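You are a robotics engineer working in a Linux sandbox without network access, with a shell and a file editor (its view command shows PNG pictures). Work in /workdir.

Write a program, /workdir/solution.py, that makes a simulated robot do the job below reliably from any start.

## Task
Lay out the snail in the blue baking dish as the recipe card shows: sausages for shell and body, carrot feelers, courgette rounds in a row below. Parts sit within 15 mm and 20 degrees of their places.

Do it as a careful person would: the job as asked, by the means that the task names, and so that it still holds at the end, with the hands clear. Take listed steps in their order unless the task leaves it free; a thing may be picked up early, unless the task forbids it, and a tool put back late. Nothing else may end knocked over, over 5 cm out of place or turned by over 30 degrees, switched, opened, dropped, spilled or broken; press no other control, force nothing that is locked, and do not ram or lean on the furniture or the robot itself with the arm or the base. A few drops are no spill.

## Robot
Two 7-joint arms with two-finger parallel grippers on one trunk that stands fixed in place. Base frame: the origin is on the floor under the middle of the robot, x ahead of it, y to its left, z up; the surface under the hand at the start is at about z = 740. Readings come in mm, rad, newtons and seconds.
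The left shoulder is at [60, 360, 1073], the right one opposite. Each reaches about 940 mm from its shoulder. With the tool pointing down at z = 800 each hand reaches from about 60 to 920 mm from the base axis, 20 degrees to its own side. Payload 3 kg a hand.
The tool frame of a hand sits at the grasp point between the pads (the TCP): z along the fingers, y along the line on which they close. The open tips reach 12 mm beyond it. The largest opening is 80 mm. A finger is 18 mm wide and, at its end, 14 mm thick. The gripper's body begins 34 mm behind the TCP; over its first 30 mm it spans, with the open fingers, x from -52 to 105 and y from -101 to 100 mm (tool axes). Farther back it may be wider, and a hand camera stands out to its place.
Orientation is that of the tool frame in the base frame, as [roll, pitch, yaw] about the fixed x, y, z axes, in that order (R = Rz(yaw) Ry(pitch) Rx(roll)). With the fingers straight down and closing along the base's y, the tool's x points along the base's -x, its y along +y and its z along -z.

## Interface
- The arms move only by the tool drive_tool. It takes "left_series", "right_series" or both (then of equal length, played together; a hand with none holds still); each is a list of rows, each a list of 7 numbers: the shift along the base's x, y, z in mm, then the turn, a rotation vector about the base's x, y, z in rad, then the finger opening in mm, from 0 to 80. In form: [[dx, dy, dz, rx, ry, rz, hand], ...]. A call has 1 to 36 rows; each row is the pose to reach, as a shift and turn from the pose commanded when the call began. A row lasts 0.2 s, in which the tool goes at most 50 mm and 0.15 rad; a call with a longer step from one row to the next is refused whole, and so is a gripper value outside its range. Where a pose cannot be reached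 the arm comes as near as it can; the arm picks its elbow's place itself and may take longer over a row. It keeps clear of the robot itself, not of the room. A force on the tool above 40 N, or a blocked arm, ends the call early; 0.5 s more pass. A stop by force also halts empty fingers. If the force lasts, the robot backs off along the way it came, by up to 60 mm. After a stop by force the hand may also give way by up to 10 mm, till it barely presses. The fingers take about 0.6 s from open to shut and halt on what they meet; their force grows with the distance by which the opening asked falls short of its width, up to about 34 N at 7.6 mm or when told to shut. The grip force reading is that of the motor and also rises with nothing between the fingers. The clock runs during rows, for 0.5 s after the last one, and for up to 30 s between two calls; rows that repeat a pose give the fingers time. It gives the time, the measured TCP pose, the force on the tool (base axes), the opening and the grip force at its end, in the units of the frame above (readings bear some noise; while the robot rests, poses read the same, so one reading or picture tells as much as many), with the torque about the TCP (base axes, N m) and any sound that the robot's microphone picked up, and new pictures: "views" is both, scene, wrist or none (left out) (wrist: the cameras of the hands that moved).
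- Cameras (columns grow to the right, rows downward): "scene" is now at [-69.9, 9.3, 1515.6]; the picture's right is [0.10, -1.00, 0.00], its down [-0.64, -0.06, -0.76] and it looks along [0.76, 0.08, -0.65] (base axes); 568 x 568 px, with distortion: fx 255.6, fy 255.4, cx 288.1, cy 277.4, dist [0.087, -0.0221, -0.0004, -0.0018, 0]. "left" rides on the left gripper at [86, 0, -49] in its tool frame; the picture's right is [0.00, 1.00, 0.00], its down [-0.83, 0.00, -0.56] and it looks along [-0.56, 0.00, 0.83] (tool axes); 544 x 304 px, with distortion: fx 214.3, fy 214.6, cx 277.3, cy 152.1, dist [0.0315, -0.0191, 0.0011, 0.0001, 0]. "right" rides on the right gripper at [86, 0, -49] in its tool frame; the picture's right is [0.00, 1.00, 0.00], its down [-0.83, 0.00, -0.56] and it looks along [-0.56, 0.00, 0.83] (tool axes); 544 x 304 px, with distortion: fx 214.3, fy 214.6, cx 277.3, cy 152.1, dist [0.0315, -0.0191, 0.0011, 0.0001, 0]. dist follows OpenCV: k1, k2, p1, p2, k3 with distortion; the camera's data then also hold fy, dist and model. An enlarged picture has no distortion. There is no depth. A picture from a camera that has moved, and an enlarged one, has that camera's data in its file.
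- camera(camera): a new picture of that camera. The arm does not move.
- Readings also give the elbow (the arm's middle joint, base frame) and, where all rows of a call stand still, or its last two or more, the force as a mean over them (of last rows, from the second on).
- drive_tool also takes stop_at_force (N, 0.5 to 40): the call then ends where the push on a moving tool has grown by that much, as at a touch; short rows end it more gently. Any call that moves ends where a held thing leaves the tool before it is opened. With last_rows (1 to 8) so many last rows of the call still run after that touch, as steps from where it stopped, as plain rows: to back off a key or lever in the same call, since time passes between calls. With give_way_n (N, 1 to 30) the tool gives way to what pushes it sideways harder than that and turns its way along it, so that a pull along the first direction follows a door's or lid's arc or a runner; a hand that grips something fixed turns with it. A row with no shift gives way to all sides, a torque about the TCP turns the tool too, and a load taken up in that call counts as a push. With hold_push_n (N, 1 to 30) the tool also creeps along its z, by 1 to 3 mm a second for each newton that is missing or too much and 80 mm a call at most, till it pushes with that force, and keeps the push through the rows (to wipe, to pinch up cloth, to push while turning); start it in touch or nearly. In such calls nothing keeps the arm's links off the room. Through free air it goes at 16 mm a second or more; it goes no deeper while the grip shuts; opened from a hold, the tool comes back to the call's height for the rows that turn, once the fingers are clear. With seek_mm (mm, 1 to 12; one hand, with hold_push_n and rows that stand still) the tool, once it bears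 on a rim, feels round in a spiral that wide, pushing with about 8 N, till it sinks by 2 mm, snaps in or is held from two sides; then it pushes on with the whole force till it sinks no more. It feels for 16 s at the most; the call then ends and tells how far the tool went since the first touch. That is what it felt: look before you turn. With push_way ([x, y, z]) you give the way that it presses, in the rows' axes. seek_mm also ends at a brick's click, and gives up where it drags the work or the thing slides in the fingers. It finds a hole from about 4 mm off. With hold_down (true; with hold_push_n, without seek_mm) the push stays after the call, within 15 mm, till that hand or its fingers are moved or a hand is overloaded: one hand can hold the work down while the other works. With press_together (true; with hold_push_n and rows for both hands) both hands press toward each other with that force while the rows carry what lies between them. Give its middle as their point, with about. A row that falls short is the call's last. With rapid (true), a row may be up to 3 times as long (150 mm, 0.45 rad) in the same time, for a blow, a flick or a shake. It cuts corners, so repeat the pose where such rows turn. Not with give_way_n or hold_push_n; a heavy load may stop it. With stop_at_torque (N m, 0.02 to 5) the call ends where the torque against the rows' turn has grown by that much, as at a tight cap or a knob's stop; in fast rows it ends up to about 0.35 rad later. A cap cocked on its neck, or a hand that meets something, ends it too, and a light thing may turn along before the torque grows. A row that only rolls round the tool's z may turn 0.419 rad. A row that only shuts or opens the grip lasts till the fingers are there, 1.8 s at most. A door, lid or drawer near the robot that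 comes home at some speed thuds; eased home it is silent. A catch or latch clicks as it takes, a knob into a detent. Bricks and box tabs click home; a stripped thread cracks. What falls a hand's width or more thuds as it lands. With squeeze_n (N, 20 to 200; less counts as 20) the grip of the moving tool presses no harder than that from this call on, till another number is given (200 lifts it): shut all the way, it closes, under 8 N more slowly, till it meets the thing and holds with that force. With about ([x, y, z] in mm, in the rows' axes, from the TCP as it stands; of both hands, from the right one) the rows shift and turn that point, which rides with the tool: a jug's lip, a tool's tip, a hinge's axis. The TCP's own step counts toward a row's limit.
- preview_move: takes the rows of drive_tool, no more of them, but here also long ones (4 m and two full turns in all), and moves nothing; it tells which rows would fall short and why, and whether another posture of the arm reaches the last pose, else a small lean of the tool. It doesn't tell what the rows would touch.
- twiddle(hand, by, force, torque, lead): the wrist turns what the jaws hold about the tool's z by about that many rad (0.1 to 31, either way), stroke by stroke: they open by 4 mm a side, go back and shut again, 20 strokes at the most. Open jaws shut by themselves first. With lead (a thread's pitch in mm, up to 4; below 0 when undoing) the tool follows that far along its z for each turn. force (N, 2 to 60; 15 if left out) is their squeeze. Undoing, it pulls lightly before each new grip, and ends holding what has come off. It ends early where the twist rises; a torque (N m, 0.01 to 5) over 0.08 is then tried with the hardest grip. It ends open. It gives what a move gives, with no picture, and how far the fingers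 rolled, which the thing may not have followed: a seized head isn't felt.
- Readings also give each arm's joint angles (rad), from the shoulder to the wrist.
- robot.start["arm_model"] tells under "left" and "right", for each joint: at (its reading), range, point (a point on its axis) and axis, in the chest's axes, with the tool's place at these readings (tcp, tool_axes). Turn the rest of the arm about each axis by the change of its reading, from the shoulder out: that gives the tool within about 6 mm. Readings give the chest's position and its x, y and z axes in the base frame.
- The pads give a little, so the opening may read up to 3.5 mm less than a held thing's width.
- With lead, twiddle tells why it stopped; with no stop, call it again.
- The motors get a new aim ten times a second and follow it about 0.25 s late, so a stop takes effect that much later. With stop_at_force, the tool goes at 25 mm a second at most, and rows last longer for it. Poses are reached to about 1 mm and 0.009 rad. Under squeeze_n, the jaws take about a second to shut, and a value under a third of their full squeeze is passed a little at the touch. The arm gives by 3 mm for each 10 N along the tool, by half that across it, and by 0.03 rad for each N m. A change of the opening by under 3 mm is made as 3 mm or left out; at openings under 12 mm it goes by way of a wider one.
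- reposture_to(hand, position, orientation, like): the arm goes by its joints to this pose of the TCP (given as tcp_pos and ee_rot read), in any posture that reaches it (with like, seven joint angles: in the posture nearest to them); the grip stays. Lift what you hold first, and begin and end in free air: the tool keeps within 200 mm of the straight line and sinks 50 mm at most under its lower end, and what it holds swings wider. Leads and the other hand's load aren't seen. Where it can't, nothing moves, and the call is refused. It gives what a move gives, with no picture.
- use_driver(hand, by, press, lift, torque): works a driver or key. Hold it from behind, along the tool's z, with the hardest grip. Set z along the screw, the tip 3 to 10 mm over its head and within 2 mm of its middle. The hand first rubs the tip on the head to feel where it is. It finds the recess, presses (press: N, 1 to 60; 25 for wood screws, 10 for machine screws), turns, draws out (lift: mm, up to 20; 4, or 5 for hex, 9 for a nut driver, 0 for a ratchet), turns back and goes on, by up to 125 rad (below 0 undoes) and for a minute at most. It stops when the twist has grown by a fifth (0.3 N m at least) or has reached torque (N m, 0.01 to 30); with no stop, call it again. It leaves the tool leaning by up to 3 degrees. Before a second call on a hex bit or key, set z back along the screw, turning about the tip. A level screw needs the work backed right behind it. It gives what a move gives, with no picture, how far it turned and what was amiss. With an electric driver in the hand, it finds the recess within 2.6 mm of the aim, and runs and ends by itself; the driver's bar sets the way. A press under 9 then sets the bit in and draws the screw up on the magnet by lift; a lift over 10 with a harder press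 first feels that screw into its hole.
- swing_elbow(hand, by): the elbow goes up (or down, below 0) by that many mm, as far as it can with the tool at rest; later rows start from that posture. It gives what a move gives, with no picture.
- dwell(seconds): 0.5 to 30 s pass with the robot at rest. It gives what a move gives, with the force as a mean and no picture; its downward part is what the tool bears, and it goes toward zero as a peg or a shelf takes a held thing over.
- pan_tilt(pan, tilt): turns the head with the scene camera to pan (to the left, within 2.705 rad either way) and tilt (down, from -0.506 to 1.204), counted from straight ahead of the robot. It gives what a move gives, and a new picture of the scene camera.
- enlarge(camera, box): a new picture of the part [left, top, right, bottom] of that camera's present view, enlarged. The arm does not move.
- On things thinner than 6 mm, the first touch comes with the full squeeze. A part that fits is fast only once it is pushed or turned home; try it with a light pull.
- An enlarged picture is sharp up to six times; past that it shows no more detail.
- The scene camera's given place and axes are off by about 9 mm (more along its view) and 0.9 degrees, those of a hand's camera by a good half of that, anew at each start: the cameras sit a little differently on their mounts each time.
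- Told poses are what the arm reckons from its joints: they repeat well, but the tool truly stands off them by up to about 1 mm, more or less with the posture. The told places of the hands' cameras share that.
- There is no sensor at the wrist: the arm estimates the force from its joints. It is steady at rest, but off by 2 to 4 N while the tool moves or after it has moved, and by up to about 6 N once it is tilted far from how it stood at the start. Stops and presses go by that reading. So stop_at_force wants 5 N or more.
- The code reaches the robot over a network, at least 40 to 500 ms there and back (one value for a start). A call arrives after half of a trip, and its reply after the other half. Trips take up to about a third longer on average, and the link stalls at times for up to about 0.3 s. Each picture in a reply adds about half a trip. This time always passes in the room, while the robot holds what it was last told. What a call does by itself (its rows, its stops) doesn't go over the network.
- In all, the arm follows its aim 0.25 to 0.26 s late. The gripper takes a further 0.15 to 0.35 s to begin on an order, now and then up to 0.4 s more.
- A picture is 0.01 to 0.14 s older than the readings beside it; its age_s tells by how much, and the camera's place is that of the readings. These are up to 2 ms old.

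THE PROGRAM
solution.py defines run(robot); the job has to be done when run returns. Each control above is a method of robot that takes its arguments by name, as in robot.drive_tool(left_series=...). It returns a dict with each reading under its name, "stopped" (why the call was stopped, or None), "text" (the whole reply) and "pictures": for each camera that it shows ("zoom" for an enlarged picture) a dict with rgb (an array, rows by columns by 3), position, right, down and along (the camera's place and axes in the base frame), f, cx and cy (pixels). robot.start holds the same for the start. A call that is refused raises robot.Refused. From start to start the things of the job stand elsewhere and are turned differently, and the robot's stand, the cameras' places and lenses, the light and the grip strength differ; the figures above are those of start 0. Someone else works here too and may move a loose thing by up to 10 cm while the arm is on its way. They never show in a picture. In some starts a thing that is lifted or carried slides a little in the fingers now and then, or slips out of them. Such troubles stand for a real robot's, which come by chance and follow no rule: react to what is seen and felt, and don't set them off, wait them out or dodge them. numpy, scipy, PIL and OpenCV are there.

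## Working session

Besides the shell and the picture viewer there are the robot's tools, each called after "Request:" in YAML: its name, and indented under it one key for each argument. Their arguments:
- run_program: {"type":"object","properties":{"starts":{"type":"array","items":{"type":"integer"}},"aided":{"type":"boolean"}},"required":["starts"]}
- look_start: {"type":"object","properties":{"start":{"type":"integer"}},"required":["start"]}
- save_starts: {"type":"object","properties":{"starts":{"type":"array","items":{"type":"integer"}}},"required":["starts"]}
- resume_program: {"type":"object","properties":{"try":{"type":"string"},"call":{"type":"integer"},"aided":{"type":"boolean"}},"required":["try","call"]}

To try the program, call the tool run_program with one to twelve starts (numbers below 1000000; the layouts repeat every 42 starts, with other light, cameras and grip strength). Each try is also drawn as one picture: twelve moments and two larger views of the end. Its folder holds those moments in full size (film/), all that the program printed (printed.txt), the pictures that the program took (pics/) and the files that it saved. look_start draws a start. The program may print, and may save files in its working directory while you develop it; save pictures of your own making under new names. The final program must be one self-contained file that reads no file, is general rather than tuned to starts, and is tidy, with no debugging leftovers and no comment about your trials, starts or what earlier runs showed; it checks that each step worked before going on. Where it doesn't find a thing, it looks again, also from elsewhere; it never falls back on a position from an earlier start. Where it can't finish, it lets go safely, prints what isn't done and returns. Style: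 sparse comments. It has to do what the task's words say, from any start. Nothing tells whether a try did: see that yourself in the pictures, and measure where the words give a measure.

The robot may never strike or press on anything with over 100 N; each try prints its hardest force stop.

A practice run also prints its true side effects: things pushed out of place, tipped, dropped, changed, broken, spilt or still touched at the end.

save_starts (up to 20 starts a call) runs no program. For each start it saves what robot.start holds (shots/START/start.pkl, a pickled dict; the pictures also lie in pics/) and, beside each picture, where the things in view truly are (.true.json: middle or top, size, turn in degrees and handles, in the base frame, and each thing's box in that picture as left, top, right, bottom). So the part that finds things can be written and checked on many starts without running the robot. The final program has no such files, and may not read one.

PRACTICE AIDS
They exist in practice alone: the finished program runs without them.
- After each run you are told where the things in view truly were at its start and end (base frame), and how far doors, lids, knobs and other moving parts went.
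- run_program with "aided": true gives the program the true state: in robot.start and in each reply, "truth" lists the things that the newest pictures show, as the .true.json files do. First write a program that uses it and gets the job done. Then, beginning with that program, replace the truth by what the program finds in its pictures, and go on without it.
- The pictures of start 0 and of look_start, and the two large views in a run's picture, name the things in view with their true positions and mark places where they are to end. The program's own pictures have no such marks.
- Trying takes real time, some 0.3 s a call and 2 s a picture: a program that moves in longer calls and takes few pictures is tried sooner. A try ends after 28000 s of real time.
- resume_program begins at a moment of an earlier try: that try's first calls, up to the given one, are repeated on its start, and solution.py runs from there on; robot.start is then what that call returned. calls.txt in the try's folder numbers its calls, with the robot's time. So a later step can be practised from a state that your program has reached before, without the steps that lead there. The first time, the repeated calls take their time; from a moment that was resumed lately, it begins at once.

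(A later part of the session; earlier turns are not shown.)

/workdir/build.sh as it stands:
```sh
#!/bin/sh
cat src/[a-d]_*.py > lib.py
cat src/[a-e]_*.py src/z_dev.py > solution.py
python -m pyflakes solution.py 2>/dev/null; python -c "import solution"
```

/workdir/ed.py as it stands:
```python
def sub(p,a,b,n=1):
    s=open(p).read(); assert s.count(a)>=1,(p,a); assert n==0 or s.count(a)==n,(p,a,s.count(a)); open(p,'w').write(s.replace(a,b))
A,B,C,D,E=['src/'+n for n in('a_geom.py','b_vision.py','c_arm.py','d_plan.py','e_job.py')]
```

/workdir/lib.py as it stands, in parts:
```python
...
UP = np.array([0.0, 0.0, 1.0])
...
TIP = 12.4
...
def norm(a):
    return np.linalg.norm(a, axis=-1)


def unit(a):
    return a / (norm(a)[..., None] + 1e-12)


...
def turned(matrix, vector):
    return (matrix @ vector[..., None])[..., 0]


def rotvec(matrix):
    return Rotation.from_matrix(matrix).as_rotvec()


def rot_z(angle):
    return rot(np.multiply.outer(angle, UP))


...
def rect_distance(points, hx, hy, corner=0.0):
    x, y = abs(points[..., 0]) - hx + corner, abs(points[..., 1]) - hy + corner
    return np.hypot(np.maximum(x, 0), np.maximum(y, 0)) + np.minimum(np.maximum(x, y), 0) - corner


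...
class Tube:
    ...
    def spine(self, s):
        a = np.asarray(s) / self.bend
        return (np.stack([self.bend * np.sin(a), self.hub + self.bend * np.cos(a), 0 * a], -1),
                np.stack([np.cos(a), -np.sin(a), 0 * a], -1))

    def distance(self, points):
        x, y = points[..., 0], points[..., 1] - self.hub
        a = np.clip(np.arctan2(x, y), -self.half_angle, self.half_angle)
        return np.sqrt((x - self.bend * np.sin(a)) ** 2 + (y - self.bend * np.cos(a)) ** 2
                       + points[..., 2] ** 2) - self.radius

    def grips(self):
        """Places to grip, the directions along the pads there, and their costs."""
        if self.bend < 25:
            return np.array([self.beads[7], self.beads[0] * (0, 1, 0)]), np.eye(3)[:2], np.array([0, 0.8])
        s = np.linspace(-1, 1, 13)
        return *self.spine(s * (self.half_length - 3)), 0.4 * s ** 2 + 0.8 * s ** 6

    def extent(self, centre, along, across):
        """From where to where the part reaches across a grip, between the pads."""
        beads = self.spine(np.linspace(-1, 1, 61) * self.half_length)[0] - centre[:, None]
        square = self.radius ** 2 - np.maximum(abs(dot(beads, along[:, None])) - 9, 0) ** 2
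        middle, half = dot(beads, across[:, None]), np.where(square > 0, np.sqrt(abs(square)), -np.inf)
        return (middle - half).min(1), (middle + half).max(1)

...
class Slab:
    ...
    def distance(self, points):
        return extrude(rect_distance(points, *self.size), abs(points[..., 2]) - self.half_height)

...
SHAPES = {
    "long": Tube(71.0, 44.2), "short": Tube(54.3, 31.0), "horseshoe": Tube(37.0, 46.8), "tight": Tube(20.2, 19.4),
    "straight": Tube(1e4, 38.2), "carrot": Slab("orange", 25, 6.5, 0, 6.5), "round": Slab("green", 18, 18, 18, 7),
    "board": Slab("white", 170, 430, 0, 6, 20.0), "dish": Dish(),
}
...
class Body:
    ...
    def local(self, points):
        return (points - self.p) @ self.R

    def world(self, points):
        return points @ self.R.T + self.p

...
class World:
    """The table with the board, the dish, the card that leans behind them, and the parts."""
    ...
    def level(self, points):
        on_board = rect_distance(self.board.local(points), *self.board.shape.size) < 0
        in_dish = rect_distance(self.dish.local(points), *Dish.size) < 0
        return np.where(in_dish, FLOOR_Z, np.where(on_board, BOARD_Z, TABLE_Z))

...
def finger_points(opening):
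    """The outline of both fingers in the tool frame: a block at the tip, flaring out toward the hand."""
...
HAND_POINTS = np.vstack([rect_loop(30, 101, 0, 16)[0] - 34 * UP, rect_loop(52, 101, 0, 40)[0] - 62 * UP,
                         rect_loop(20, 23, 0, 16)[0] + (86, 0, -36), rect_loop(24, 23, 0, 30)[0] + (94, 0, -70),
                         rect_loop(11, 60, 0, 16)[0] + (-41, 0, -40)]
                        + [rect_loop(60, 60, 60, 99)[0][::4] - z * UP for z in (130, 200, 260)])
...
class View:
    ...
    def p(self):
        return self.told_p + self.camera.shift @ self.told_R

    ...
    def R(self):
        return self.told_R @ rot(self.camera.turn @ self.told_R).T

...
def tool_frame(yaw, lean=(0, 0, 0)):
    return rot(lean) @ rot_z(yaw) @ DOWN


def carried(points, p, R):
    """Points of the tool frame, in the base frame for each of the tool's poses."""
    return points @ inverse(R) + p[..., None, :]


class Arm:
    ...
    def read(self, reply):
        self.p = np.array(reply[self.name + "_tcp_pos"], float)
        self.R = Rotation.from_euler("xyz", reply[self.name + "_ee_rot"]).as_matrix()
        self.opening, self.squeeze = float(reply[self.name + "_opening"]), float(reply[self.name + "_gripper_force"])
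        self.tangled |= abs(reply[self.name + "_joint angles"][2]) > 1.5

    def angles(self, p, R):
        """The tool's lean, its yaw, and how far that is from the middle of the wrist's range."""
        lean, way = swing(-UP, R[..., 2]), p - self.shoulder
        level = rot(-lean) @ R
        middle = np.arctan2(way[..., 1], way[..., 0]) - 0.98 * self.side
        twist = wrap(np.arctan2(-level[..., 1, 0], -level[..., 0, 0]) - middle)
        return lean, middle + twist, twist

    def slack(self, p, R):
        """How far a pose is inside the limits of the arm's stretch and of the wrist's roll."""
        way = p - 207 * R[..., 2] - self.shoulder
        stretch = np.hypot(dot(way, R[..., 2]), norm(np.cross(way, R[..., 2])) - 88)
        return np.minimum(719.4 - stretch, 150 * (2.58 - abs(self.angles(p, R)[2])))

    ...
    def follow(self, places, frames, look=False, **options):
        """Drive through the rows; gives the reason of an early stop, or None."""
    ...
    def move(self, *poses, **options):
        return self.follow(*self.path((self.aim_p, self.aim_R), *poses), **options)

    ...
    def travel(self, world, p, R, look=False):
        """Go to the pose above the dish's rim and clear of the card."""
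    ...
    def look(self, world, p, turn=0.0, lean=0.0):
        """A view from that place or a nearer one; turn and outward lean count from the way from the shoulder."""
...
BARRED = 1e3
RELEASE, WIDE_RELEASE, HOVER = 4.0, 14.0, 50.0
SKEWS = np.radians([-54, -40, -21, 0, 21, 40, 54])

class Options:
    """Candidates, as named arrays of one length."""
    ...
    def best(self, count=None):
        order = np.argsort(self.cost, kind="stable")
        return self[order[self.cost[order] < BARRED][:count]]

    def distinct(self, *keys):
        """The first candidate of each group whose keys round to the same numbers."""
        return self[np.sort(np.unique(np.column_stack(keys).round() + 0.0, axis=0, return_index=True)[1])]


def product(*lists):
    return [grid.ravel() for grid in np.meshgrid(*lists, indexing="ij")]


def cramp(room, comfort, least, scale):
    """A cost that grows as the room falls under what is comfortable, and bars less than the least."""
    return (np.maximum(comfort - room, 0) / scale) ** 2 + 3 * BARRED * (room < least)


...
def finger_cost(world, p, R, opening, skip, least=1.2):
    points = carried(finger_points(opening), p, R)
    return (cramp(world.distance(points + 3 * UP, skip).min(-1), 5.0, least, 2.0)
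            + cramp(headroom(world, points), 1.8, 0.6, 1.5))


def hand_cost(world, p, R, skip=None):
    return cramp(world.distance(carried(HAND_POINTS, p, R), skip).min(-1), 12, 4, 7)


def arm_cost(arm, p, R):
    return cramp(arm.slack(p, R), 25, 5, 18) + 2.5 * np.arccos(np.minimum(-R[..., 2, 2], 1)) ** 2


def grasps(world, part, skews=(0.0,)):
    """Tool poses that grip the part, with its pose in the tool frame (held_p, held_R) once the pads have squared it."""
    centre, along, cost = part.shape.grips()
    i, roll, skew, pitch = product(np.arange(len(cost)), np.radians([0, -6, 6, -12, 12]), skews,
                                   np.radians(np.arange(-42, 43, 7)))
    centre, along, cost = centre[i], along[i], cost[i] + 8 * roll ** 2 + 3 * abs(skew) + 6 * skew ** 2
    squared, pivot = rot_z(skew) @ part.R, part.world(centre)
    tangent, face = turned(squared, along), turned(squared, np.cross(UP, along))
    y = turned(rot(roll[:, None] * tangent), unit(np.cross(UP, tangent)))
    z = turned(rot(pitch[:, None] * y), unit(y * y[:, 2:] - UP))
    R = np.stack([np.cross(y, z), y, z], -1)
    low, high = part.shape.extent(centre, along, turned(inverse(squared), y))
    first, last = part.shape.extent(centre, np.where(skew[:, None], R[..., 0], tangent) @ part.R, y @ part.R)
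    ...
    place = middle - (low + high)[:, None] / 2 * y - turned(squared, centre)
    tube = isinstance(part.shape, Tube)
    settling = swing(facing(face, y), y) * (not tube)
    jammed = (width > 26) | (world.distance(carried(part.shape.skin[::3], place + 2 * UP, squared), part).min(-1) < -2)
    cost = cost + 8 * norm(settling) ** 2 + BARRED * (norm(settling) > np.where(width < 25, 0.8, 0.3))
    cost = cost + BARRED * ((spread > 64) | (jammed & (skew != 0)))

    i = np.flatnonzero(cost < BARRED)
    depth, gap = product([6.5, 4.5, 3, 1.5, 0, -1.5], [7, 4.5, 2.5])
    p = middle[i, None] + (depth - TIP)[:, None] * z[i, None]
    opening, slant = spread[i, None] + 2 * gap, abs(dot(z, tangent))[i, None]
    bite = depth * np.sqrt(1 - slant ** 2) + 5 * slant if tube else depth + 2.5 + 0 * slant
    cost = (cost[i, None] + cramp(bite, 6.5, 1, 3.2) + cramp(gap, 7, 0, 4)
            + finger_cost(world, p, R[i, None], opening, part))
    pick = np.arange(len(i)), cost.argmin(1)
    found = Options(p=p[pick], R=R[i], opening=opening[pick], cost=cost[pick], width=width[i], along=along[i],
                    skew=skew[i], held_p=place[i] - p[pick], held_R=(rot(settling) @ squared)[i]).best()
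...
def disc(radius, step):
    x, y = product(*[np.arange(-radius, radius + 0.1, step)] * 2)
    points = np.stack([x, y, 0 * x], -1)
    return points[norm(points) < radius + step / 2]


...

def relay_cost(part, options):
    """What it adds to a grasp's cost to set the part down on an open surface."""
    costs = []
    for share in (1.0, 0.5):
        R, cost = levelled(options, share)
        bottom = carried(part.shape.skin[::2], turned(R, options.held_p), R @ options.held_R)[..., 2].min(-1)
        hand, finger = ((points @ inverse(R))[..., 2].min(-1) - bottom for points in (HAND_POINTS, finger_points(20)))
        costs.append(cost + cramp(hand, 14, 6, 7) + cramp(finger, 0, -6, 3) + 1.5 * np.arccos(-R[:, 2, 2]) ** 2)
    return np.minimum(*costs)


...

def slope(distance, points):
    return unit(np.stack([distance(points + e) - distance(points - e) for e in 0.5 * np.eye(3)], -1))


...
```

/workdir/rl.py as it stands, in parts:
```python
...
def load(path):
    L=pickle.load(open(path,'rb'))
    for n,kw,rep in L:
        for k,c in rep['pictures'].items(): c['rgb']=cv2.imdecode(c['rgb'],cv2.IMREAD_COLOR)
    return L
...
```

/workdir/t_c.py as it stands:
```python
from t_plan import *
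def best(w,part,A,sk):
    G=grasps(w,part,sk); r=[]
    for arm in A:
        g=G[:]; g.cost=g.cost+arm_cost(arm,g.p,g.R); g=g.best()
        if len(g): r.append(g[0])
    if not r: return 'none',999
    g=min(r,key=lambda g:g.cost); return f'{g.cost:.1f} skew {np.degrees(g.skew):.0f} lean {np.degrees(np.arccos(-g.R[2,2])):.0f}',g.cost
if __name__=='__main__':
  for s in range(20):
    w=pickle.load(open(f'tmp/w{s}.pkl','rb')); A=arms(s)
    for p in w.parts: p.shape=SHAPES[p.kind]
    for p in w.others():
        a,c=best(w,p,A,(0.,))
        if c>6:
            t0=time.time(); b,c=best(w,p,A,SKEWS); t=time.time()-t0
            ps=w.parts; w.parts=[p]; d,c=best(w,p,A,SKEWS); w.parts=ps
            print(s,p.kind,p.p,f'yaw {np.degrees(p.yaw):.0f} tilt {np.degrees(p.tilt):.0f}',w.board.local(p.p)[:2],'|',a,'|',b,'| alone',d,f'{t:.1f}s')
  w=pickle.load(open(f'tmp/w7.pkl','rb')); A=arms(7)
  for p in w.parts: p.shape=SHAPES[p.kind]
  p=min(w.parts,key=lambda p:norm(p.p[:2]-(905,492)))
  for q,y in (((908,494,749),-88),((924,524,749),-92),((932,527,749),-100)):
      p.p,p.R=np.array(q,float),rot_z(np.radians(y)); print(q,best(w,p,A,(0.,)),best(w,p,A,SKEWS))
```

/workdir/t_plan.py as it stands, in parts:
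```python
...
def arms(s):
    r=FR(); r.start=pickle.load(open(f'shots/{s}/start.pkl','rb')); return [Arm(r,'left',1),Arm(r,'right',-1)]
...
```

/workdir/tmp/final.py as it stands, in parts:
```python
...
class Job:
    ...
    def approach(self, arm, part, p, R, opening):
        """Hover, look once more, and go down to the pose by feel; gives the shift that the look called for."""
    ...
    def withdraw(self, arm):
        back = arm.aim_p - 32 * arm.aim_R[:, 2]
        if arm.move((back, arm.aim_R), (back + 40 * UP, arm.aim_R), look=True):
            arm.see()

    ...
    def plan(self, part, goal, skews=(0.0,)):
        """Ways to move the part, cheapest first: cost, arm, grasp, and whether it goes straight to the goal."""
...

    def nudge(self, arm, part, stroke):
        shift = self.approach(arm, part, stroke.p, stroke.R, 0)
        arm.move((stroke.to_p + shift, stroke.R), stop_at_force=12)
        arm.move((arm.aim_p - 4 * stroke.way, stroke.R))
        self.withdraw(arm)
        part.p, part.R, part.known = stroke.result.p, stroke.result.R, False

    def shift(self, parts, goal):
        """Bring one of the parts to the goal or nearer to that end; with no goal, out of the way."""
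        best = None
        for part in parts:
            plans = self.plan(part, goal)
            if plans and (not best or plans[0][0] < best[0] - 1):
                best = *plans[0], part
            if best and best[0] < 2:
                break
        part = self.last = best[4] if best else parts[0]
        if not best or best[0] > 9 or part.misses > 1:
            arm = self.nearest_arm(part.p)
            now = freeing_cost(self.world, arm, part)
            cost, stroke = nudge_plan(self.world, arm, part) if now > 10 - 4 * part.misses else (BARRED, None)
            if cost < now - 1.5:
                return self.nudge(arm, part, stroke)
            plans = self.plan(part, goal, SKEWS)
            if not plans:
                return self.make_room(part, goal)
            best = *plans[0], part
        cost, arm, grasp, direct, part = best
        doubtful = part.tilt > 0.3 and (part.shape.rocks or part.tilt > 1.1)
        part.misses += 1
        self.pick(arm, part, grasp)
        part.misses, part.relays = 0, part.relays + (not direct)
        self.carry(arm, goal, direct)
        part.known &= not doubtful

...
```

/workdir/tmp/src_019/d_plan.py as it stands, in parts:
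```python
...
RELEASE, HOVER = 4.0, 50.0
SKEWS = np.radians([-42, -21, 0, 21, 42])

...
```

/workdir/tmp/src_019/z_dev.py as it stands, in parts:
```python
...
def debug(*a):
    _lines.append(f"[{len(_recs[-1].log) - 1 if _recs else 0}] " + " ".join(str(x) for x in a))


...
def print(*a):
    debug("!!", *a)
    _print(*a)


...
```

```bash
cd /workdir && export OMP_NUM_THREADS=1 && cat > t_d2.py <<'E'
import re,sys,pickle,numpy as np,time
src=open('lib.py').read()
def variant(name,subs,skews):
    s=src
    for a,b in subs: assert a in s,a; s=s.replace(a,b)
    G={}; exec(s,G)
    class Rb: start=pickle.load(open('shots/7/start.pkl','rb'))
    arm=G['Arm'](Rb,'left',1); w=G['World'](720,168.5,0); p=G['Body']('long'); p.known=True; w.parts=[p]; out=[]; t0=time.time()
    for x,y,yaw in ((909,494,-88),(916,494,-90),(921,494,-90),(925,467,-88),(925,494,-90),(925,524,-90),(933,510,-94),(939,463,-96),(940,524,-90)):
        p.p,p.R=np.array((x,y,749.)),G['rot_z'](np.radians(yaw))
        o=G['grasps'](w,p,np.radians(skews)); o.cost=o.cost+G['arm_cost'](arm,o.p,o.R); o=o.best()
        if len(o):
            o.cost=o.cost+G['relay_cost'](p,o); o=o.best()
        if len(o): g=o[0]; out.append(f'{g.cost:.0f}(s{np.degrees(g.skew):.0f} r{np.degrees(np.arcsin(abs(g.R[2,1]))):.0f} l{np.degrees(np.arccos(-g.R[2,2])):.0f} o{g.opening:.0f})')
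        else: out.append('--')
    print(name,f'{(time.time()-t0)/9:.1f}s',*out)
S0=[-54,-40,-21,0,21,40,54]; S1=[-45,-36,-27,-15,0,15,27,36,45]
ROLL=("np.radians([0, -6, 6, -12, 12])","np.radians([0, -6, 6, -12, 12,-17,17])")
END=("s * (self.half_length - 3)","s * (self.half_length + 1)")
PITCH=("np.arange(-42, 43, 7)","np.arange(-49, 50, 7)")
variant('base',[],S0)
variant('skews',[],S1)
variant('roll',[ROLL],S0)
variant('end',[END],S0)
variant('pitch',[PITCH],S0)
variant('skews+roll',[ROLL],S1)
variant('all',[ROLL,END,PITCH],S1)
E
python t_d2.py
```

```text
base 1.1s -- -- -- -- -- -- -- -- --
skews 1.8s -- -- -- -- -- -- -- -- --
roll 1.6s -- -- -- -- -- -- -- -- --
end 1.0s -- -- -- -- -- -- -- -- --
pitch 1.1s -- -- -- -- -- -- -- -- --
skews+roll 2.3s -- -- -- -- -- -- -- -- --
all 2.7s -- -- -- -- -- -- -- -- --
```

```bash
cd /workdir && export OMP_NUM_THREADS=1 && sed -i '/^variant(/d' t_d2.py && cat >> t_d2.py <<'E'
if __name__=='__main__':
    variant('nospread',[("spread > 64","spread > 164")],S1)
    variant('nojam',[("(jammed & (skew != 0))","False")],S1)
    variant('nohand',[("found.cost + hand_cost(world, found.p, found.R)","found.cost")],S1)
    variant('noreach',[("719.4 - stretch","819.4 - stretch")],S1)
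    variant('oldextent',[("np.where(skew[:, None], R[..., 0], tangent)","tangent")],S1)
    variant('nofinger',[("+ finger_cost(world, p, R[i, None], opening, part))",")")],S1)
    variant('norelay',[("return np.minimum(*costs)","return 0*costs[0]")],S1)
E
python t_d2.py
```

```text
nospread 1.8s -- 11(s45 r6 l29 o113) 11(s45 r6 l29 o113) 11(s45 r6 l29 o113) 11(s45 r6 l29 o113) 10(s-36 r6 l35 o104) 10(s-45 r0 l35 o113) -- 11(s-45 r0 l35 o113)
nojam 2.6s -- -- -- -- -- -- -- -- --
nohand 1.6s -- -- 10(s-36 r0 l28 o45) 10(s36 r0 l35 o49) 8(s-36 r0 l28 o49) 8(s-36 r0 l28 o51) 5(s-15 r0 l35 o39) -- 7(s-27 r0 l42 o48)
noreach 1.7s 9(s36 r12 l12 o47) 1(s0 r0 l0 o28) 0(s0 r0 l0 o33) 0(s0 r0 l0 o33) 0(s0 r0 l0 o33) 0(s0 r0 l0 o33) 0(s0 r0 l14 o33) 1(s0 r6 l6 o33) 1(s0 r0 l14 o33)
oldextent 1.9s -- -- -- -- -- -- -- -- --
nofinger 0.3s -- -- -- -- -- -- -- -- --
norelay 1.8s -- -- -- -- -- -- -- -- --
```

```bash
cd /workdir && cat > exp1.py <<'E'


def run(robot):
    np.set_printoptions(suppress=True, precision=1, linewidth=200)
    arm, w = Arm(robot, "left", 1), World(720, 168.5, 0)
    w.parts = []

    def truth():
        r = robot.camera(camera="left")
        for t in r["truth"] if isinstance(r["truth"], list) else r["truth"]["things"]:
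            if t["name"].startswith("long") and t["centre"][0] > 870:
                print("truth", t["centre"], t["yaw"], t["tilt"])
                return Body("long", t["centre"], rot_z(np.radians(t["yaw"])))

    def drag(b, end, turn, shift=(0, 0, 0), s=27, pitch=0.56, push=7):
        top = b.world(b.shape.spine(np.array([s, -s]))[0]).mean(0) + 9 * UP
        y = b.R[:, 0]
        out = unit(np.cross(UP, y)); out *= np.sign(out[0])
        z = np.sin(pitch) * out - np.cos(pitch) * UP
        R = np.column_stack([np.cross(y, z), y, z])
        if R[0, 0] < 0:
            R = R * (-1, -1, 1)
        p = top - TIP * z + 9 * R[:, 0]
        arm.grip = 2 * s - 14
        arm.travel(w, p + 45 * UP, R, look=True)
        print("stop", arm.move((p + 10 * UP, R), (p - 3 * UP, R), stop_at_force=5), arm.p - p)
        pivot = b.world(b.shape.beads[end])
        shares = np.linspace(0, 1, 16)
        T = rot_z(turn * shares)
        p0 = arm.aim_p
        places, frames = pivot + turned(T, np.tile(p0 - pivot, (16, 1))) + np.outer(shares, shift), T @ R
        places, frames = np.concatenate([places[:1]] * 5 + [places]), np.concatenate([frames[:1]] * 5 + [frames])
        print("slack", arm.slack(places, frames).min(), "hand", w.distance(carried(HAND_POINTS, places, frames)).min())
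        series = [np.r_[q - p0, rotvec(F @ R.T), arm.grip].tolist() for q, F in zip(places, frames)]
        r = robot.drive_tool(left_series=series, hold_push_n=push, push_way=[0, 0, -1], views="wrist")
        arm.read(r); arm.aim_p, arm.aim_R = arm.p, arm.R
        print(r["stopped"], r["left_ft_force"], arm.p - places[-1], "expect", pivot + T[-1] @ (b.p - pivot) + shift, np.degrees(b.yaw + turn))
        arm.move((arm.p + 60 * UP, arm.R))

    arm.look(w, np.array([860, 494, 860.0]), 0.3, 0.3)
    b = truth()
    drag(b, 0, np.radians(35))
    b = truth()
    drag(b, 0, np.radians(-25), (0, 25, 0))
    b = truth()
E
cp solution.py tmp/sol_keep.py; cat lib.py exp1.py > solution.py; grep -n "^16[0-3]\b" runs/021_start49/calls.txt | cut -c1-120
```

```text
160:160 507.4 s drive_tool
161:161 508.6 s drive_tool
162:162 510.0 s drive_tool
163:163 545.5 s drive_tool
```

Request:
resume_program:
  try: "021_start49"
  call: 162
  aided: true

```text
start 49: the program ran to its end; ended at 542 s after 13 calls; force stops 0; side effects: none; picture: runs/022_start49/film.png
truly, at the start (base frame, mm): tight curled sausage middle [530.0, 510.0, 752.0], turned 69.0 degrees; horseshoe sausage middle [775.0, 444.0, 761.0], turned -160.0 degrees; short curved sausage middle [651.0, 516.0, 761.0], turned 136.0 degrees; short curved sausage middle [730.0, 561.0, 761.0], turned -102.0 degrees; long curved sausage middle [908.0, 494.0, 749.0], turned -88.0 degrees; long curved sausage middle [515.0, 404.0, 749.0], turned -111.0 degrees; straight sausage middle [577.0, -204.0, 761.0], turned -109.0 degrees; straight sausage middle [863.0, -251.0, 761.0], turned 1.0 degrees; carrot stick middle [850.0, -72.0, 758.0], turned -90.0 degrees; carrot stick middle [897.0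, -92.0, 756.0], turned 164.0 degrees; courgette round middle [785.0, -75.0, 759.0], turned -90.0 degrees; courgette round middle [791.0, -173.0, 759.0], turned 62.0 degrees; courgette round middle [705.0, -141.0, 759.0], turned 81.0 degrees; courgette round middle [781.0, -268.0, 755.0], turned -105.0 degrees; courgette round middle [543.0, 108.0, 756.0], turned -88.0 degrees; courgette round middle [514.0, -24.0, 747.0], turned 2.0 degrees
truly, at the end (base frame, mm): tight curled sausage middle [755.0, 189.0, 767.0], turned 180.0 degrees; horseshoe sausage middle [740.0, 232.0, 767.0], turned -3.0 degrees; short curved sausage middle [651.0, 516.0, 761.0], turned 136.0 degrees; short curved sausage middle [730.0, 561.0, 761.0], turned -102.0 degrees; long curved sausage middle [911.0, 515.0, 749.0], turned -88.0 degrees; long curved sausage middle [788.0, 258.0, 767.0], turned -45.0 degrees; straight sausage middle [577.0, -204.0, 761.0], turned -109.0 degrees; straight sausage middle [863.0, -251.0, 761.0], turned 1.0 degrees; carrot stick middle [850.0, -72.0, 758.0], turned -90.0 degrees; carrot stick middle [898.0, -92.0, 756.0], turned 164.0 degrees; courgette round middle [621.0, 173.0, 765.0], turned -46.0 degrees; courgette round middle [623.0, 270.0, 765.0], turned -124.0 degrees; courgette round middle [625.0, 218.0, 765.0], turned -43.0 degrees; courgette round middle [624.0, 319.0, 765.0], turned -79.0 degrees; courgette round middle [627.0, 69.0, 765.0], turned -143.0 degrees; courgette round middle [626.0, 119.0, 765.0], turned 143.0 degrees
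truth [908.0, 494.0, 749.0] -88.0 0
stop stopped in row 4 (left hand): the force on the tool changed by as much as was asked; the commanded pose now lies on the row's line, as far along as the tool got [ 0.3  0.3 -0.1]
slack -9.260334901319538 hand -10.500782051805743
None [-0.3, -2.3, 7.0] [-4.7 -5.7 -0.3] expect [930.1 506.1 749. ] -53.0
truth [926.0, 499.0, 749.0] -63.0 0
stop stopped in row 4 (left hand): the force on the tool changed by as much as was asked; the commanded pose now lies on the row's line, as far along as the tool got [-0.6 -0.2  0.4]
slack 1.1462396681414475 hand -10.460564085115891
None [0.6, -2.6, 6.0] [ 1.5 -1.4 -1. ] expect [909.4 516.7 749. ] -88.0
truth [911.0, 515.0, 749.0] -88.0 0
```

```bash
cd /workdir && export OMP_NUM_THREADS=1 && cp -r src tmp/src_021 && python - <<'EOF'
from ed import *
sub(A,'''    def extent(self, centre, along, across):
        """From where to where''','''    def drag_points(self):
        """Pairs of places on the top, for the two fingertips."""
        return self.spine(np.array([[-0.6, 0.6]]) * self.half_length)[0] + self.half_height * UP

    def extent(self, centre, along, across):
        """From where to where''')
sub(A,'''    def extent(self, centre, along, across):
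        reach =''','''    def drag_points(self):
        ways = rot_z(np.arange(6 if self.size[2] else 1) * np.pi / 6)[..., 0] * 0.55 * self.size[0]
        return np.stack([-ways, ways], 1) + self.half_height * UP

    def extent(self, centre, along, across):
        reach =''')
s=open(D).read()
s=s[:s.index("def slope(")]+'''def dragged(part, options, share):
    """The tool's poses once that share of the drags is done."""
    turn = rot_z(share * options.turn)
    return part.p + np.multiply.outer(share, options.shift) + turned(turn, options.p - part.p), turn @ options.R


def drags(world, arm, part):
    """Ways to slide a flat part by a shift and a turn, under both fingertips; the tool starts at p, R."""
    shifts, shares = disc(60, 20), np.linspace(0, 1, 7)
    i, turn = product(np.arange(len(shifts)), [0] if part.kind == "round" else np.radians(np.arange(-60, 61, 20)))
    skin = carried(part.shape.skin[::2] @ part.R.T, part.p + shares[:, None, None] * shifts[i],
                   rot_z(np.outer(shares, turn)))
    room = world.distance(skin + 3 * UP, part).min(-1)
    outside = rect_distance(world.board.local(skin), *world.board.shape.size).min(-1)
    free = (room.min(0) > np.minimum(room[0], 2) - 1) & (outside[-1] < np.maximum(outside[0], 50))
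    free &= (world.level(skin[-1]) == world.level(part.p)).all(-1)

    pairs = part.world(part.shape.drag_points())
    move, k, pitch, flip = product(np.flatnonzero(free), np.arange(len(pairs)),
                                   [0, -0.25, 0.25, -0.45, 0.45, -0.6, 0.6, -0.72, 0.72], [1, -1])
    span = flip[:, None] * (pairs[k, 1] - pairs[k, 0])
    R = tool_frame(np.arctan2(-span[:, 0], span[:, 1]), pitch[:, None] * unit(span))
    p = pairs[k].mean(1) - TIP * R[..., 2] + 9 * np.sign(R[:, 2, :1].round(2)) * R[..., 0]
    options = Options(p=p, R=R, opening=norm(span) - 14, shift=shifts[i[move]], turn=turn[move], move=move)
    options.cost = 1 + norm(options.shift) / 80 + abs(options.turn) / 1.5
    for cost in (lambda p, R: arm_cost(arm, p, R), lambda p, R: hand_cost(world, p, R, part),
                 lambda p, R: cramp(world.distance(carried(finger_points(options.opening), p, R), part).min(-1), 3, 0.5, 2)):
        if options:
            options.cost = options.cost + 0.5 * np.max([cost(*dragged(part, options, s)) for s in shares[::2]], 0)
            options = options.best()
    return options.distinct(options.move) if options else options


def freeing_cost(world, arm, part, skews=SKEWS):
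    """The cost of taking the part up and setting it down in the open."""
    options = grasps(world, part, skews)
    options.cost = options.cost + arm_cost(arm, options.p, options.R)
    options = options.best()
    return (options.cost + relay_cost(part, options)).min() if options else BARRED


def best_drag(world, arm, part, limit):
    """The drag after which the part is easiest to take, if that costs less than the limit in all."""
    best, pose = None, (part.p, part.R)
    for drag in drags(world, arm, part):
        if drag.cost < limit - 1:
            part.p, part.R = pose[0] + drag.shift, rot_z(drag.turn) @ pose[1]
            cost = drag.cost + freeing_cost(world, arm, part, SKEWS[2:5])
            if cost < limit:
                best, limit = drag, cost
    part.p, part.R = pose
    return best
'''
open(D,'w').write(s)
s=open(E).read()
a=s.index("    def nudge("); b=s.index("    def shift(")
s=s[:a]+'''    def drag(self, arm, part, drag):
        shift = self.approach(arm, part, drag.p + 6 * UP, drag.R, drag.opening)
        arm.move((drag.p + shift - 3 * UP, drag.R), stop_at_force=5)
        places, frames = dragged(part, drag, np.r_[np.zeros(4), np.linspace(0, 1, 24)])
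        arm.follow(places + arm.aim_p - places[0], frames, hold_push_n=7, push_way=[0, 0, -1])
        arm.move((arm.p + 15 * UP, arm.R))
        self.withdraw(arm)
        part.p, part.R, part.known = part.p + drag.shift, rot_z(drag.turn) @ part.R, False

'''+s[b:]
a=s.index("            cost, stroke = nudge_plan"); b=s.index("            plans = self.plan(part, goal, SKEWS)")
s=s[:a]+'''            drag = part.flat and now > 7 - 3 * part.misses and best_drag(self.world, arm, part, now + 2 * part.misses)
            if drag:
                debug(f"  drag {part.kind} {part.p} {np.degrees(part.yaw):.0f} now {now:.1f} cost {drag.cost:.1f} by {drag.shift} {np.degrees(drag.turn):.0f}")
                part.misses = 0
                return self.drag(arm, part, drag)
'''+s[b:]
open(E,'w').write(s)
EOF
./build.sh; cat > t_drag.py <<'E'
from t_c import *
cases=[(7,(905,492),((908,494,749),-88)),(7,(905,492),((925,467,749),-88)),(7,(905,492),((939,463,749),-96)),(7,(905,492),((933,510,749),-94)),(7,(905,492),((908,560,749),-90)),(7,(905,492),((908,440,749),-90)),(7,(905,492),((906,494,749),90)),(12,(857,269),None),(13,(487,328),None),(13,(862,-166),None),(18,(533,319),None),(7,(850,-72),None)]
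for s,pos,st in [cases[int(a)] for a in sys.argv[1:]]:
    w=pickle.load(open(f'tmp/w{s}.pkl','rb')); A=arms(s)
    for p in w.parts: p.shape=SHAPES[p.kind]
    part=min(w.parts,key=lambda p:norm(p.p[:2]-pos)); arm=min(A,key=lambda a:norm(a.shoulder-part.p))
    if st: part.p,part.R=np.array(st[0],float),rot_z(np.radians(st[1]))
    t0=time.time(); now=freeing_cost(w,arm,part); n=len(drags(w,arm,part)); d=best_drag(w,arm,part,now)
    txt=f'{s} {part.kind} {part.p} {np.degrees(part.yaw):.0f} now {now:.1f} n {n} {time.time()-t0:.0f}s'
    if d:
        part.p,part.R=part.p+d.shift,rot_z(d.turn)@part.R
        txt+=f' | drag {d.cost:.1f} {d.shift[:2]} {np.degrees(d.turn):.0f} lean {np.degrees(np.arccos(-d.R[2,2])):.0f} -> {best(w,part,[arm],SKEWS)[0]}'
    print(txt)
E
(python t_drag.py 0 1 2 3 4 5 > tmp/p1.txt 2>&1 & python t_drag.py 6 7 8 9 10 11 > tmp/p2.txt 2>&1; wait); cat tmp/p1.txt tmp/p2.txt
```

```text
7 long [908. 494. 749.] -88 now 1000.0 n 11 9s
7 long [925. 467. 749.] -88 now 1000.0 n 4 5s
7 long [939. 463. 749.] -96 now 1000.0 n 5 6s
7 long [933. 510. 749.] -94 now 1000.0 n 10 9s
7 long [908. 560. 749.] -90 now 1000.0 n 16 13s | drag 3.0 [-20.  60.] 40 lean 41 -> 3.6 skew 0 lean 22
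7 long [908. 440. 749.] -90 now 1000.0 n 4 2s
7 long [906. 494. 749.] 90 now 1000.0 n 14 15s
12 long [857.7 269.2 749. ] 89 now 1000.0 n 16 19s | drag 2.4 [20. 60.] -20 lean 26 -> 1.1 skew 0 lean 21
13 short [487.  328.6 749. ] 90 now 7.4 n 87 3s | drag 1.2 [-20.   0.] 0 lean 0 -> 1.1 skew 0 lean 6
13 straight [ 862.1 -166.6  749. ] 98 now 1000.0 n 48 53s | drag 2.6 [ 20. -60.] -40 lean 26 -> 0.8 skew 0 lean 21
18 short [533.3 319.4 749. ] -101 now 5.0 n 91 10s | drag 1.4 [-20.  20.] 0 lean 0 -> 1.0 skew 0 lean 6
7 carrot [849.9 -72.3 758.5] 90 now 7.0 n 35 21s | drag 2.5 [-20. -40.] -20 lean 26 -> 0.5 skew 0 lean 14
```

```bash
cd /workdir && export OMP_NUM_THREADS=1 && grep -h "nudge\|cost [0-9][0-9]\.\|cost [6-9]\." runs/021_start5[45]/debug.txt | cut -c1-130; cat > t_dr2.py <<'E'
from t_c import *
w=pickle.load(open(f'tmp/w7.pkl','rb')); A=arms(7); arm=A[0]
for p in w.parts: p.shape=SHAPES[p.kind]
part=min(w.parts,key=lambda p:norm(p.p[:2]-(905,492)))
print([ (p.kind,p.p[:2].round().tolist()) for p in w.parts if norm(p.p-part.p)<200])
P,R0=np.array((908,494,749.)),rot_z(np.radians(-88)); part.p,part.R=P,R0
for d in drags(w,arm,part):
    part.p,part.R=P+d.shift,rot_z(d.turn)@R0
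    print(f'{d.cost:.1f}',d.shift[:2],round(np.degrees(d.turn)),round(np.degrees(np.arccos(-d.R[2,2]))),round(freeing_cost(w,arm,part),1))
part.p,part.R=P,R0
pairs=part.world(part.shape.drag_points())
for turn,shift in((40,(20,40,0)),(-40,(20,40,0)),(20,(20,40,0)),(-20,(20,40,0)),(-40,(20,0,0))):
  for pitch in (0.45,0.6,0.72):
    for flip in (1,-1):
      span=flip*(pairs[:,1]-pairs[:,0])
      for sg in (1,-1):
        R=tool_frame(np.arctan2(-span[:,0],span[:,1]),sg*pitch*unit(span))
        if R[0,0,2]<0: continue
        p=pairs.mean(1)-TIP*R[...,2]+9*np.sign(R[:,2,:1])*R[...,0]
        o=Options(p=p,R=R,shift=np.array([shift],float),turn=np.radians([turn]))
        q=[dragged(part,o,s) for s in (0,1)]
        if R[0,0,0]>0: print(turn,shift,pitch,'slack',[round(arm.slack(*x)[0]) for x in q],'twist',[round(arm.angles(*x)[2][0],2) for x in q],'hand',[round(w.distance(carried(HAND_POINTS,*x),part).min()) for x in q])
E
python t_dr2.py
```

```text
[111]   nudge long [856.7 270.3 749. ] 89 now 1000.0 then 4.9 to [857.5 274.2 749. ] 104
[120]   nudge long [858.4 273.6 749. ] 110 now 1000.0 then 3.4 to [875.6 302.8 749. ] 109
[135]   left takes short [486.7 330.5 749. ] tilt 0 cost 9.9 direct False lean 18
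[163]   nudge straight [ 862.8 -167.8  749. ] 97 now 1000.0 then 3.8 to [ 864.  -267.7  749. ] 98
[('horseshoe', [775.0, 442.0]), ('long', [906.0, 492.0]), ('short', [730.0, 559.0])]
1.5 [0. 0.] 0 34 1000.0
1.7 [ 0. 20.] 0 34 1000.0
1.7 [  0. -20.] 0 34 1000.0
2.0 [ 0. 40.] 0 34 1000.0
2.2 [  0. -40.] 0 26 1000.0
2.2 [20.  0.] 0 41 1000.0
2.2 [ 20. -20.] 0 41 1000.0
2.3 [20. 20.] 0 41 1000.0
2.4 [ 0. 60.] 0 41 1000.0
2.7 [20. 40.] 0 41 12.8
3.0 [20. 40.] 20 41 8.5
40 (20, 40, 0) 0.45 slack [9, -25] twist [np.float64(-2.28), np.float64(-1.63)] hand [12, 8]
40 (20, 40, 0) 0.6 slack [24, -11] twist [np.float64(-2.28), np.float64(-1.63)] hand [21, 4]
40 (20, 40, 0) 0.72 slack [32, -2] twist [np.float64(-2.28), np.float64(-1.63)] hand [17, 1]
-40 (20, 40, 0) 0.45 slack [9, -66] twist [np.float64(-2.28), np.float64(-3.02)] hand [12, 34]
-40 (20, 40, 0) 0.6 slack [24, -66] twist [np.float64(-2.28), np.float64(-3.02)] hand [21, 25]
-40 (20, 40, 0) 0.72 slack [32, -66] twist [np.float64(-2.28), np.float64(-3.02)] hand [17, 17]
20 (20, 40, 0) 0.45 slack [9, -18] twist [np.float64(-2.28), np.float64(-1.98)] hand [12, 22]
20 (20, 40, 0) 0.6 slack [24, -2] twist [np.float64(-2.28), np.float64(-1.98)] hand [21, 21]
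20 (20, 40, 0) 0.72 slack [32, 6] twist [np.float64(-2.28), np.float64(-1.98)] hand [17, 17]
-20 (20, 40, 0) 0.45 slack [9, -25] twist [np.float64(-2.28), np.float64(-2.67)] hand [12, 34]
-20 (20, 40, 0) 0.6 slack [24, -14] twist [np.float64(-2.28), np.float64(-2.67)] hand [21, 25]
-20 (20, 40, 0) 0.72 slack [32, -14] twist [np.float64(-2.28), np.float64(-2.67)] hand [17, 17]
-40 (20, 0, 0) 0.45 slack [9, -59] twist [np.float64(-2.28), np.float64(-2.97)] hand [12, 19]
-40 (20, 0, 0) 0.6 slack [24, -59] twist [np.float64(-2.28), np.float64(-2.98)] hand [21, 25]
-40 (20, 0, 0) 0.72 slack [32, -60] twist [np.float64(-2.28), np.float64(-2.98)] hand [17, 15]
```

```bash
cd /workdir && export OMP_NUM_THREADS=1 && python - <<'EOF'
from ed import *
sub(A,"np.array([[-0.6, 0.6]]) * self.half_length","np.array([[-0.6, 0.6], [-0.85, 0.2], [-0.2, 0.85]]) * self.half_length")
sub(D,"def grasps(world, part, skews=(0.0,)):","def grasps(world, part, skews=(0.0,), quick=False):")
sub(D,"""    i, roll, skew, pitch = product(np.arange(len(cost)), np.radians([0, -6, 6, -12, 12]), skews,
""","""    i, roll, skew, pitch = product(np.arange(len(cost)), np.radians([0] if quick else [0, -6, 6, -12, 12]), skews,
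""")
sub(D,"depth, gap = product([6.5, 4.5, 3, 1.5, 0, -1.5], [7, 4.5, 2.5])","depth, gap = product([4.5, 1.5], [4.5]) if quick else product([6.5, 4.5, 3, 1.5, 0, -1.5], [7, 4.5, 2.5])")
sub(D,"""def freeing_cost(world, arm, part, skews=SKEWS):""","""def freeing_cost(world, arm, part, quick=False):""")
sub(D,"options = grasps(world, part, skews)\n","options = grasps(world, part, SKEWS, quick)\n")
sub(D,"freeing_cost(world, arm, part, SKEWS[2:5])","freeing_cost(world, arm, part, quick=True)")
sub(D,"disc(60, 20), np.linspace","disc(70, 10), np.linspace")
sub(D,"np.radians(np.arange(-60, 61, 20))","np.radians(np.arange(-48, 49, 8))")
sub(D,"SKEWS = np.radians([-54, -40, -21, 0, 21, 40, 54])","SKEWS = np.radians([-42, -21, 0, 21, 42])")
EOF
./build.sh; (python t_drag.py 0 1 2 3 4 5 6 > tmp/p1.txt 2>&1 & python t_drag.py 7 8 9 10 11 > tmp/p2.txt 2>&1; wait); cat tmp/p1.txt tmp/p2.txt
```

```text
7 long [908. 494. 749.] -88 now 1000.0 n 118 7s | drag 2.3 [ 10. -10.] 16 lean 41 -> 7.5 skew 42 lean 28
7 long [925. 467. 749.] -88 now 1000.0 n 71 5s | drag 2.3 [ 0. 10.] 8 lean 34 -> 8.0 skew 42 lean 28
7 long [939. 463. 749.] -96 now 1000.0 n 55 5s | drag 2.7 [-20.  10.] -8 lean 41 -> 8.3 skew -42 lean 28
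7 long [933. 510. 749.] -94 now 1000.0 n 81 6s | drag 2.7 [-10.  10.] 24 lean 41 -> 7.8 skew 42 lean 35
7 long [908. 560. 749.] -90 now 1000.0 n 134 7s | drag 3.1 [-20.  60.] 48 lean 41 -> 2.3 skew 0 lean 21
7 long [908. 440. 749.] -90 now 1000.0 n 10 1s
7 long [906. 494. 749.] 90 now 1000.0 n 250 15s
12 long [857.7 269.2 749. ] 89 now 1000.0 n 289 16s | drag 2.0 [10. 50.] -24 lean 14 -> 0.9 skew 0 lean 14
13 short [487.  328.6 749. ] 90 now 7.4 n 800 22s | drag 1.6 [-20.  20.] 24 lean 0 -> 0.4 skew 0 lean 21
13 straight [ 862.1 -166.6  749. ] 98 now 1000.0 n 569 38s | drag 2.4 [ 20. -40.] -48 lean 26 -> 0.6 skew 0 lean 21
18 short [533.3 319.4 749. ] -101 now 5.0 n 697 14s | drag 1.3 [-20.   0.] 8 lean 0 -> 0.8 skew 0 lean 7
7 carrot [849.9 -72.3 758.5] 90 now 7.0 n 362 14s | drag 2.6 [-40. -40.] -16 lean 26 -> 0.2 skew 0 lean 7
```

```bash
cd /workdir && ls && ls runs | tail -8 && wc -l src/*.py solution.py && cat build.sh final.sh
```

```text
base1.py
build.sh
cal1.py
collect1.py
d1.py
d2.py
dishes.pkl
dishfit.py
dist.py
ed.py
exp1.py
final.sh
lib.py
m2.py
m3.py
mont.py
pics
pics.py
plan.py
replay.py
rl.py
runs
shots
solution.py
src
start0
stats.py
t_a.py
t_b.py
t_c.py
t_clr.py
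t_coll.py
t_d.py
t_d2.py
t_dish.py
t_dr2.py
t_drag.py
t_e.py
t_f.py
t_f2.py
t_g.py
t_held.py
t_held2.py
t_held3.py
t_held4.py
t_held5.py
t_nudge.py
t_perc.py
t_plan.py
t_roll.py
t_shape.py
t_shape2.py
t_tip.py
t_x.py
tmp
util.py
v1.py
v2.py
v3.py
v4.py
v5.py
vis.py
021_start43
021_start45
021_start48
021_start49
021_start50
021_start54
021_start55
022_start49
   343 src/a_geom.py
   429 src/b_vision.py
   147 src/c_arm.py
    17 src/collect.py
   229 src/d_plan.py
   413 src/e_job.py
    54 src/z_dev.py
  1615 solution.py
  3247 total
#!/bin/sh
cat src/[a-d]_*.py > lib.py
cat src/[a-e]_*.py src/z_dev.py > solution.py
python -m pyflakes solution.py 2>/dev/null; python -c "import solution"
#!/bin/sh
cat src/[a-e]_*.py | grep -v -E 'debug\(|^ *_d = ' > ${1:-solution.py}
python -m py_compile ${1:-solution.py}
```

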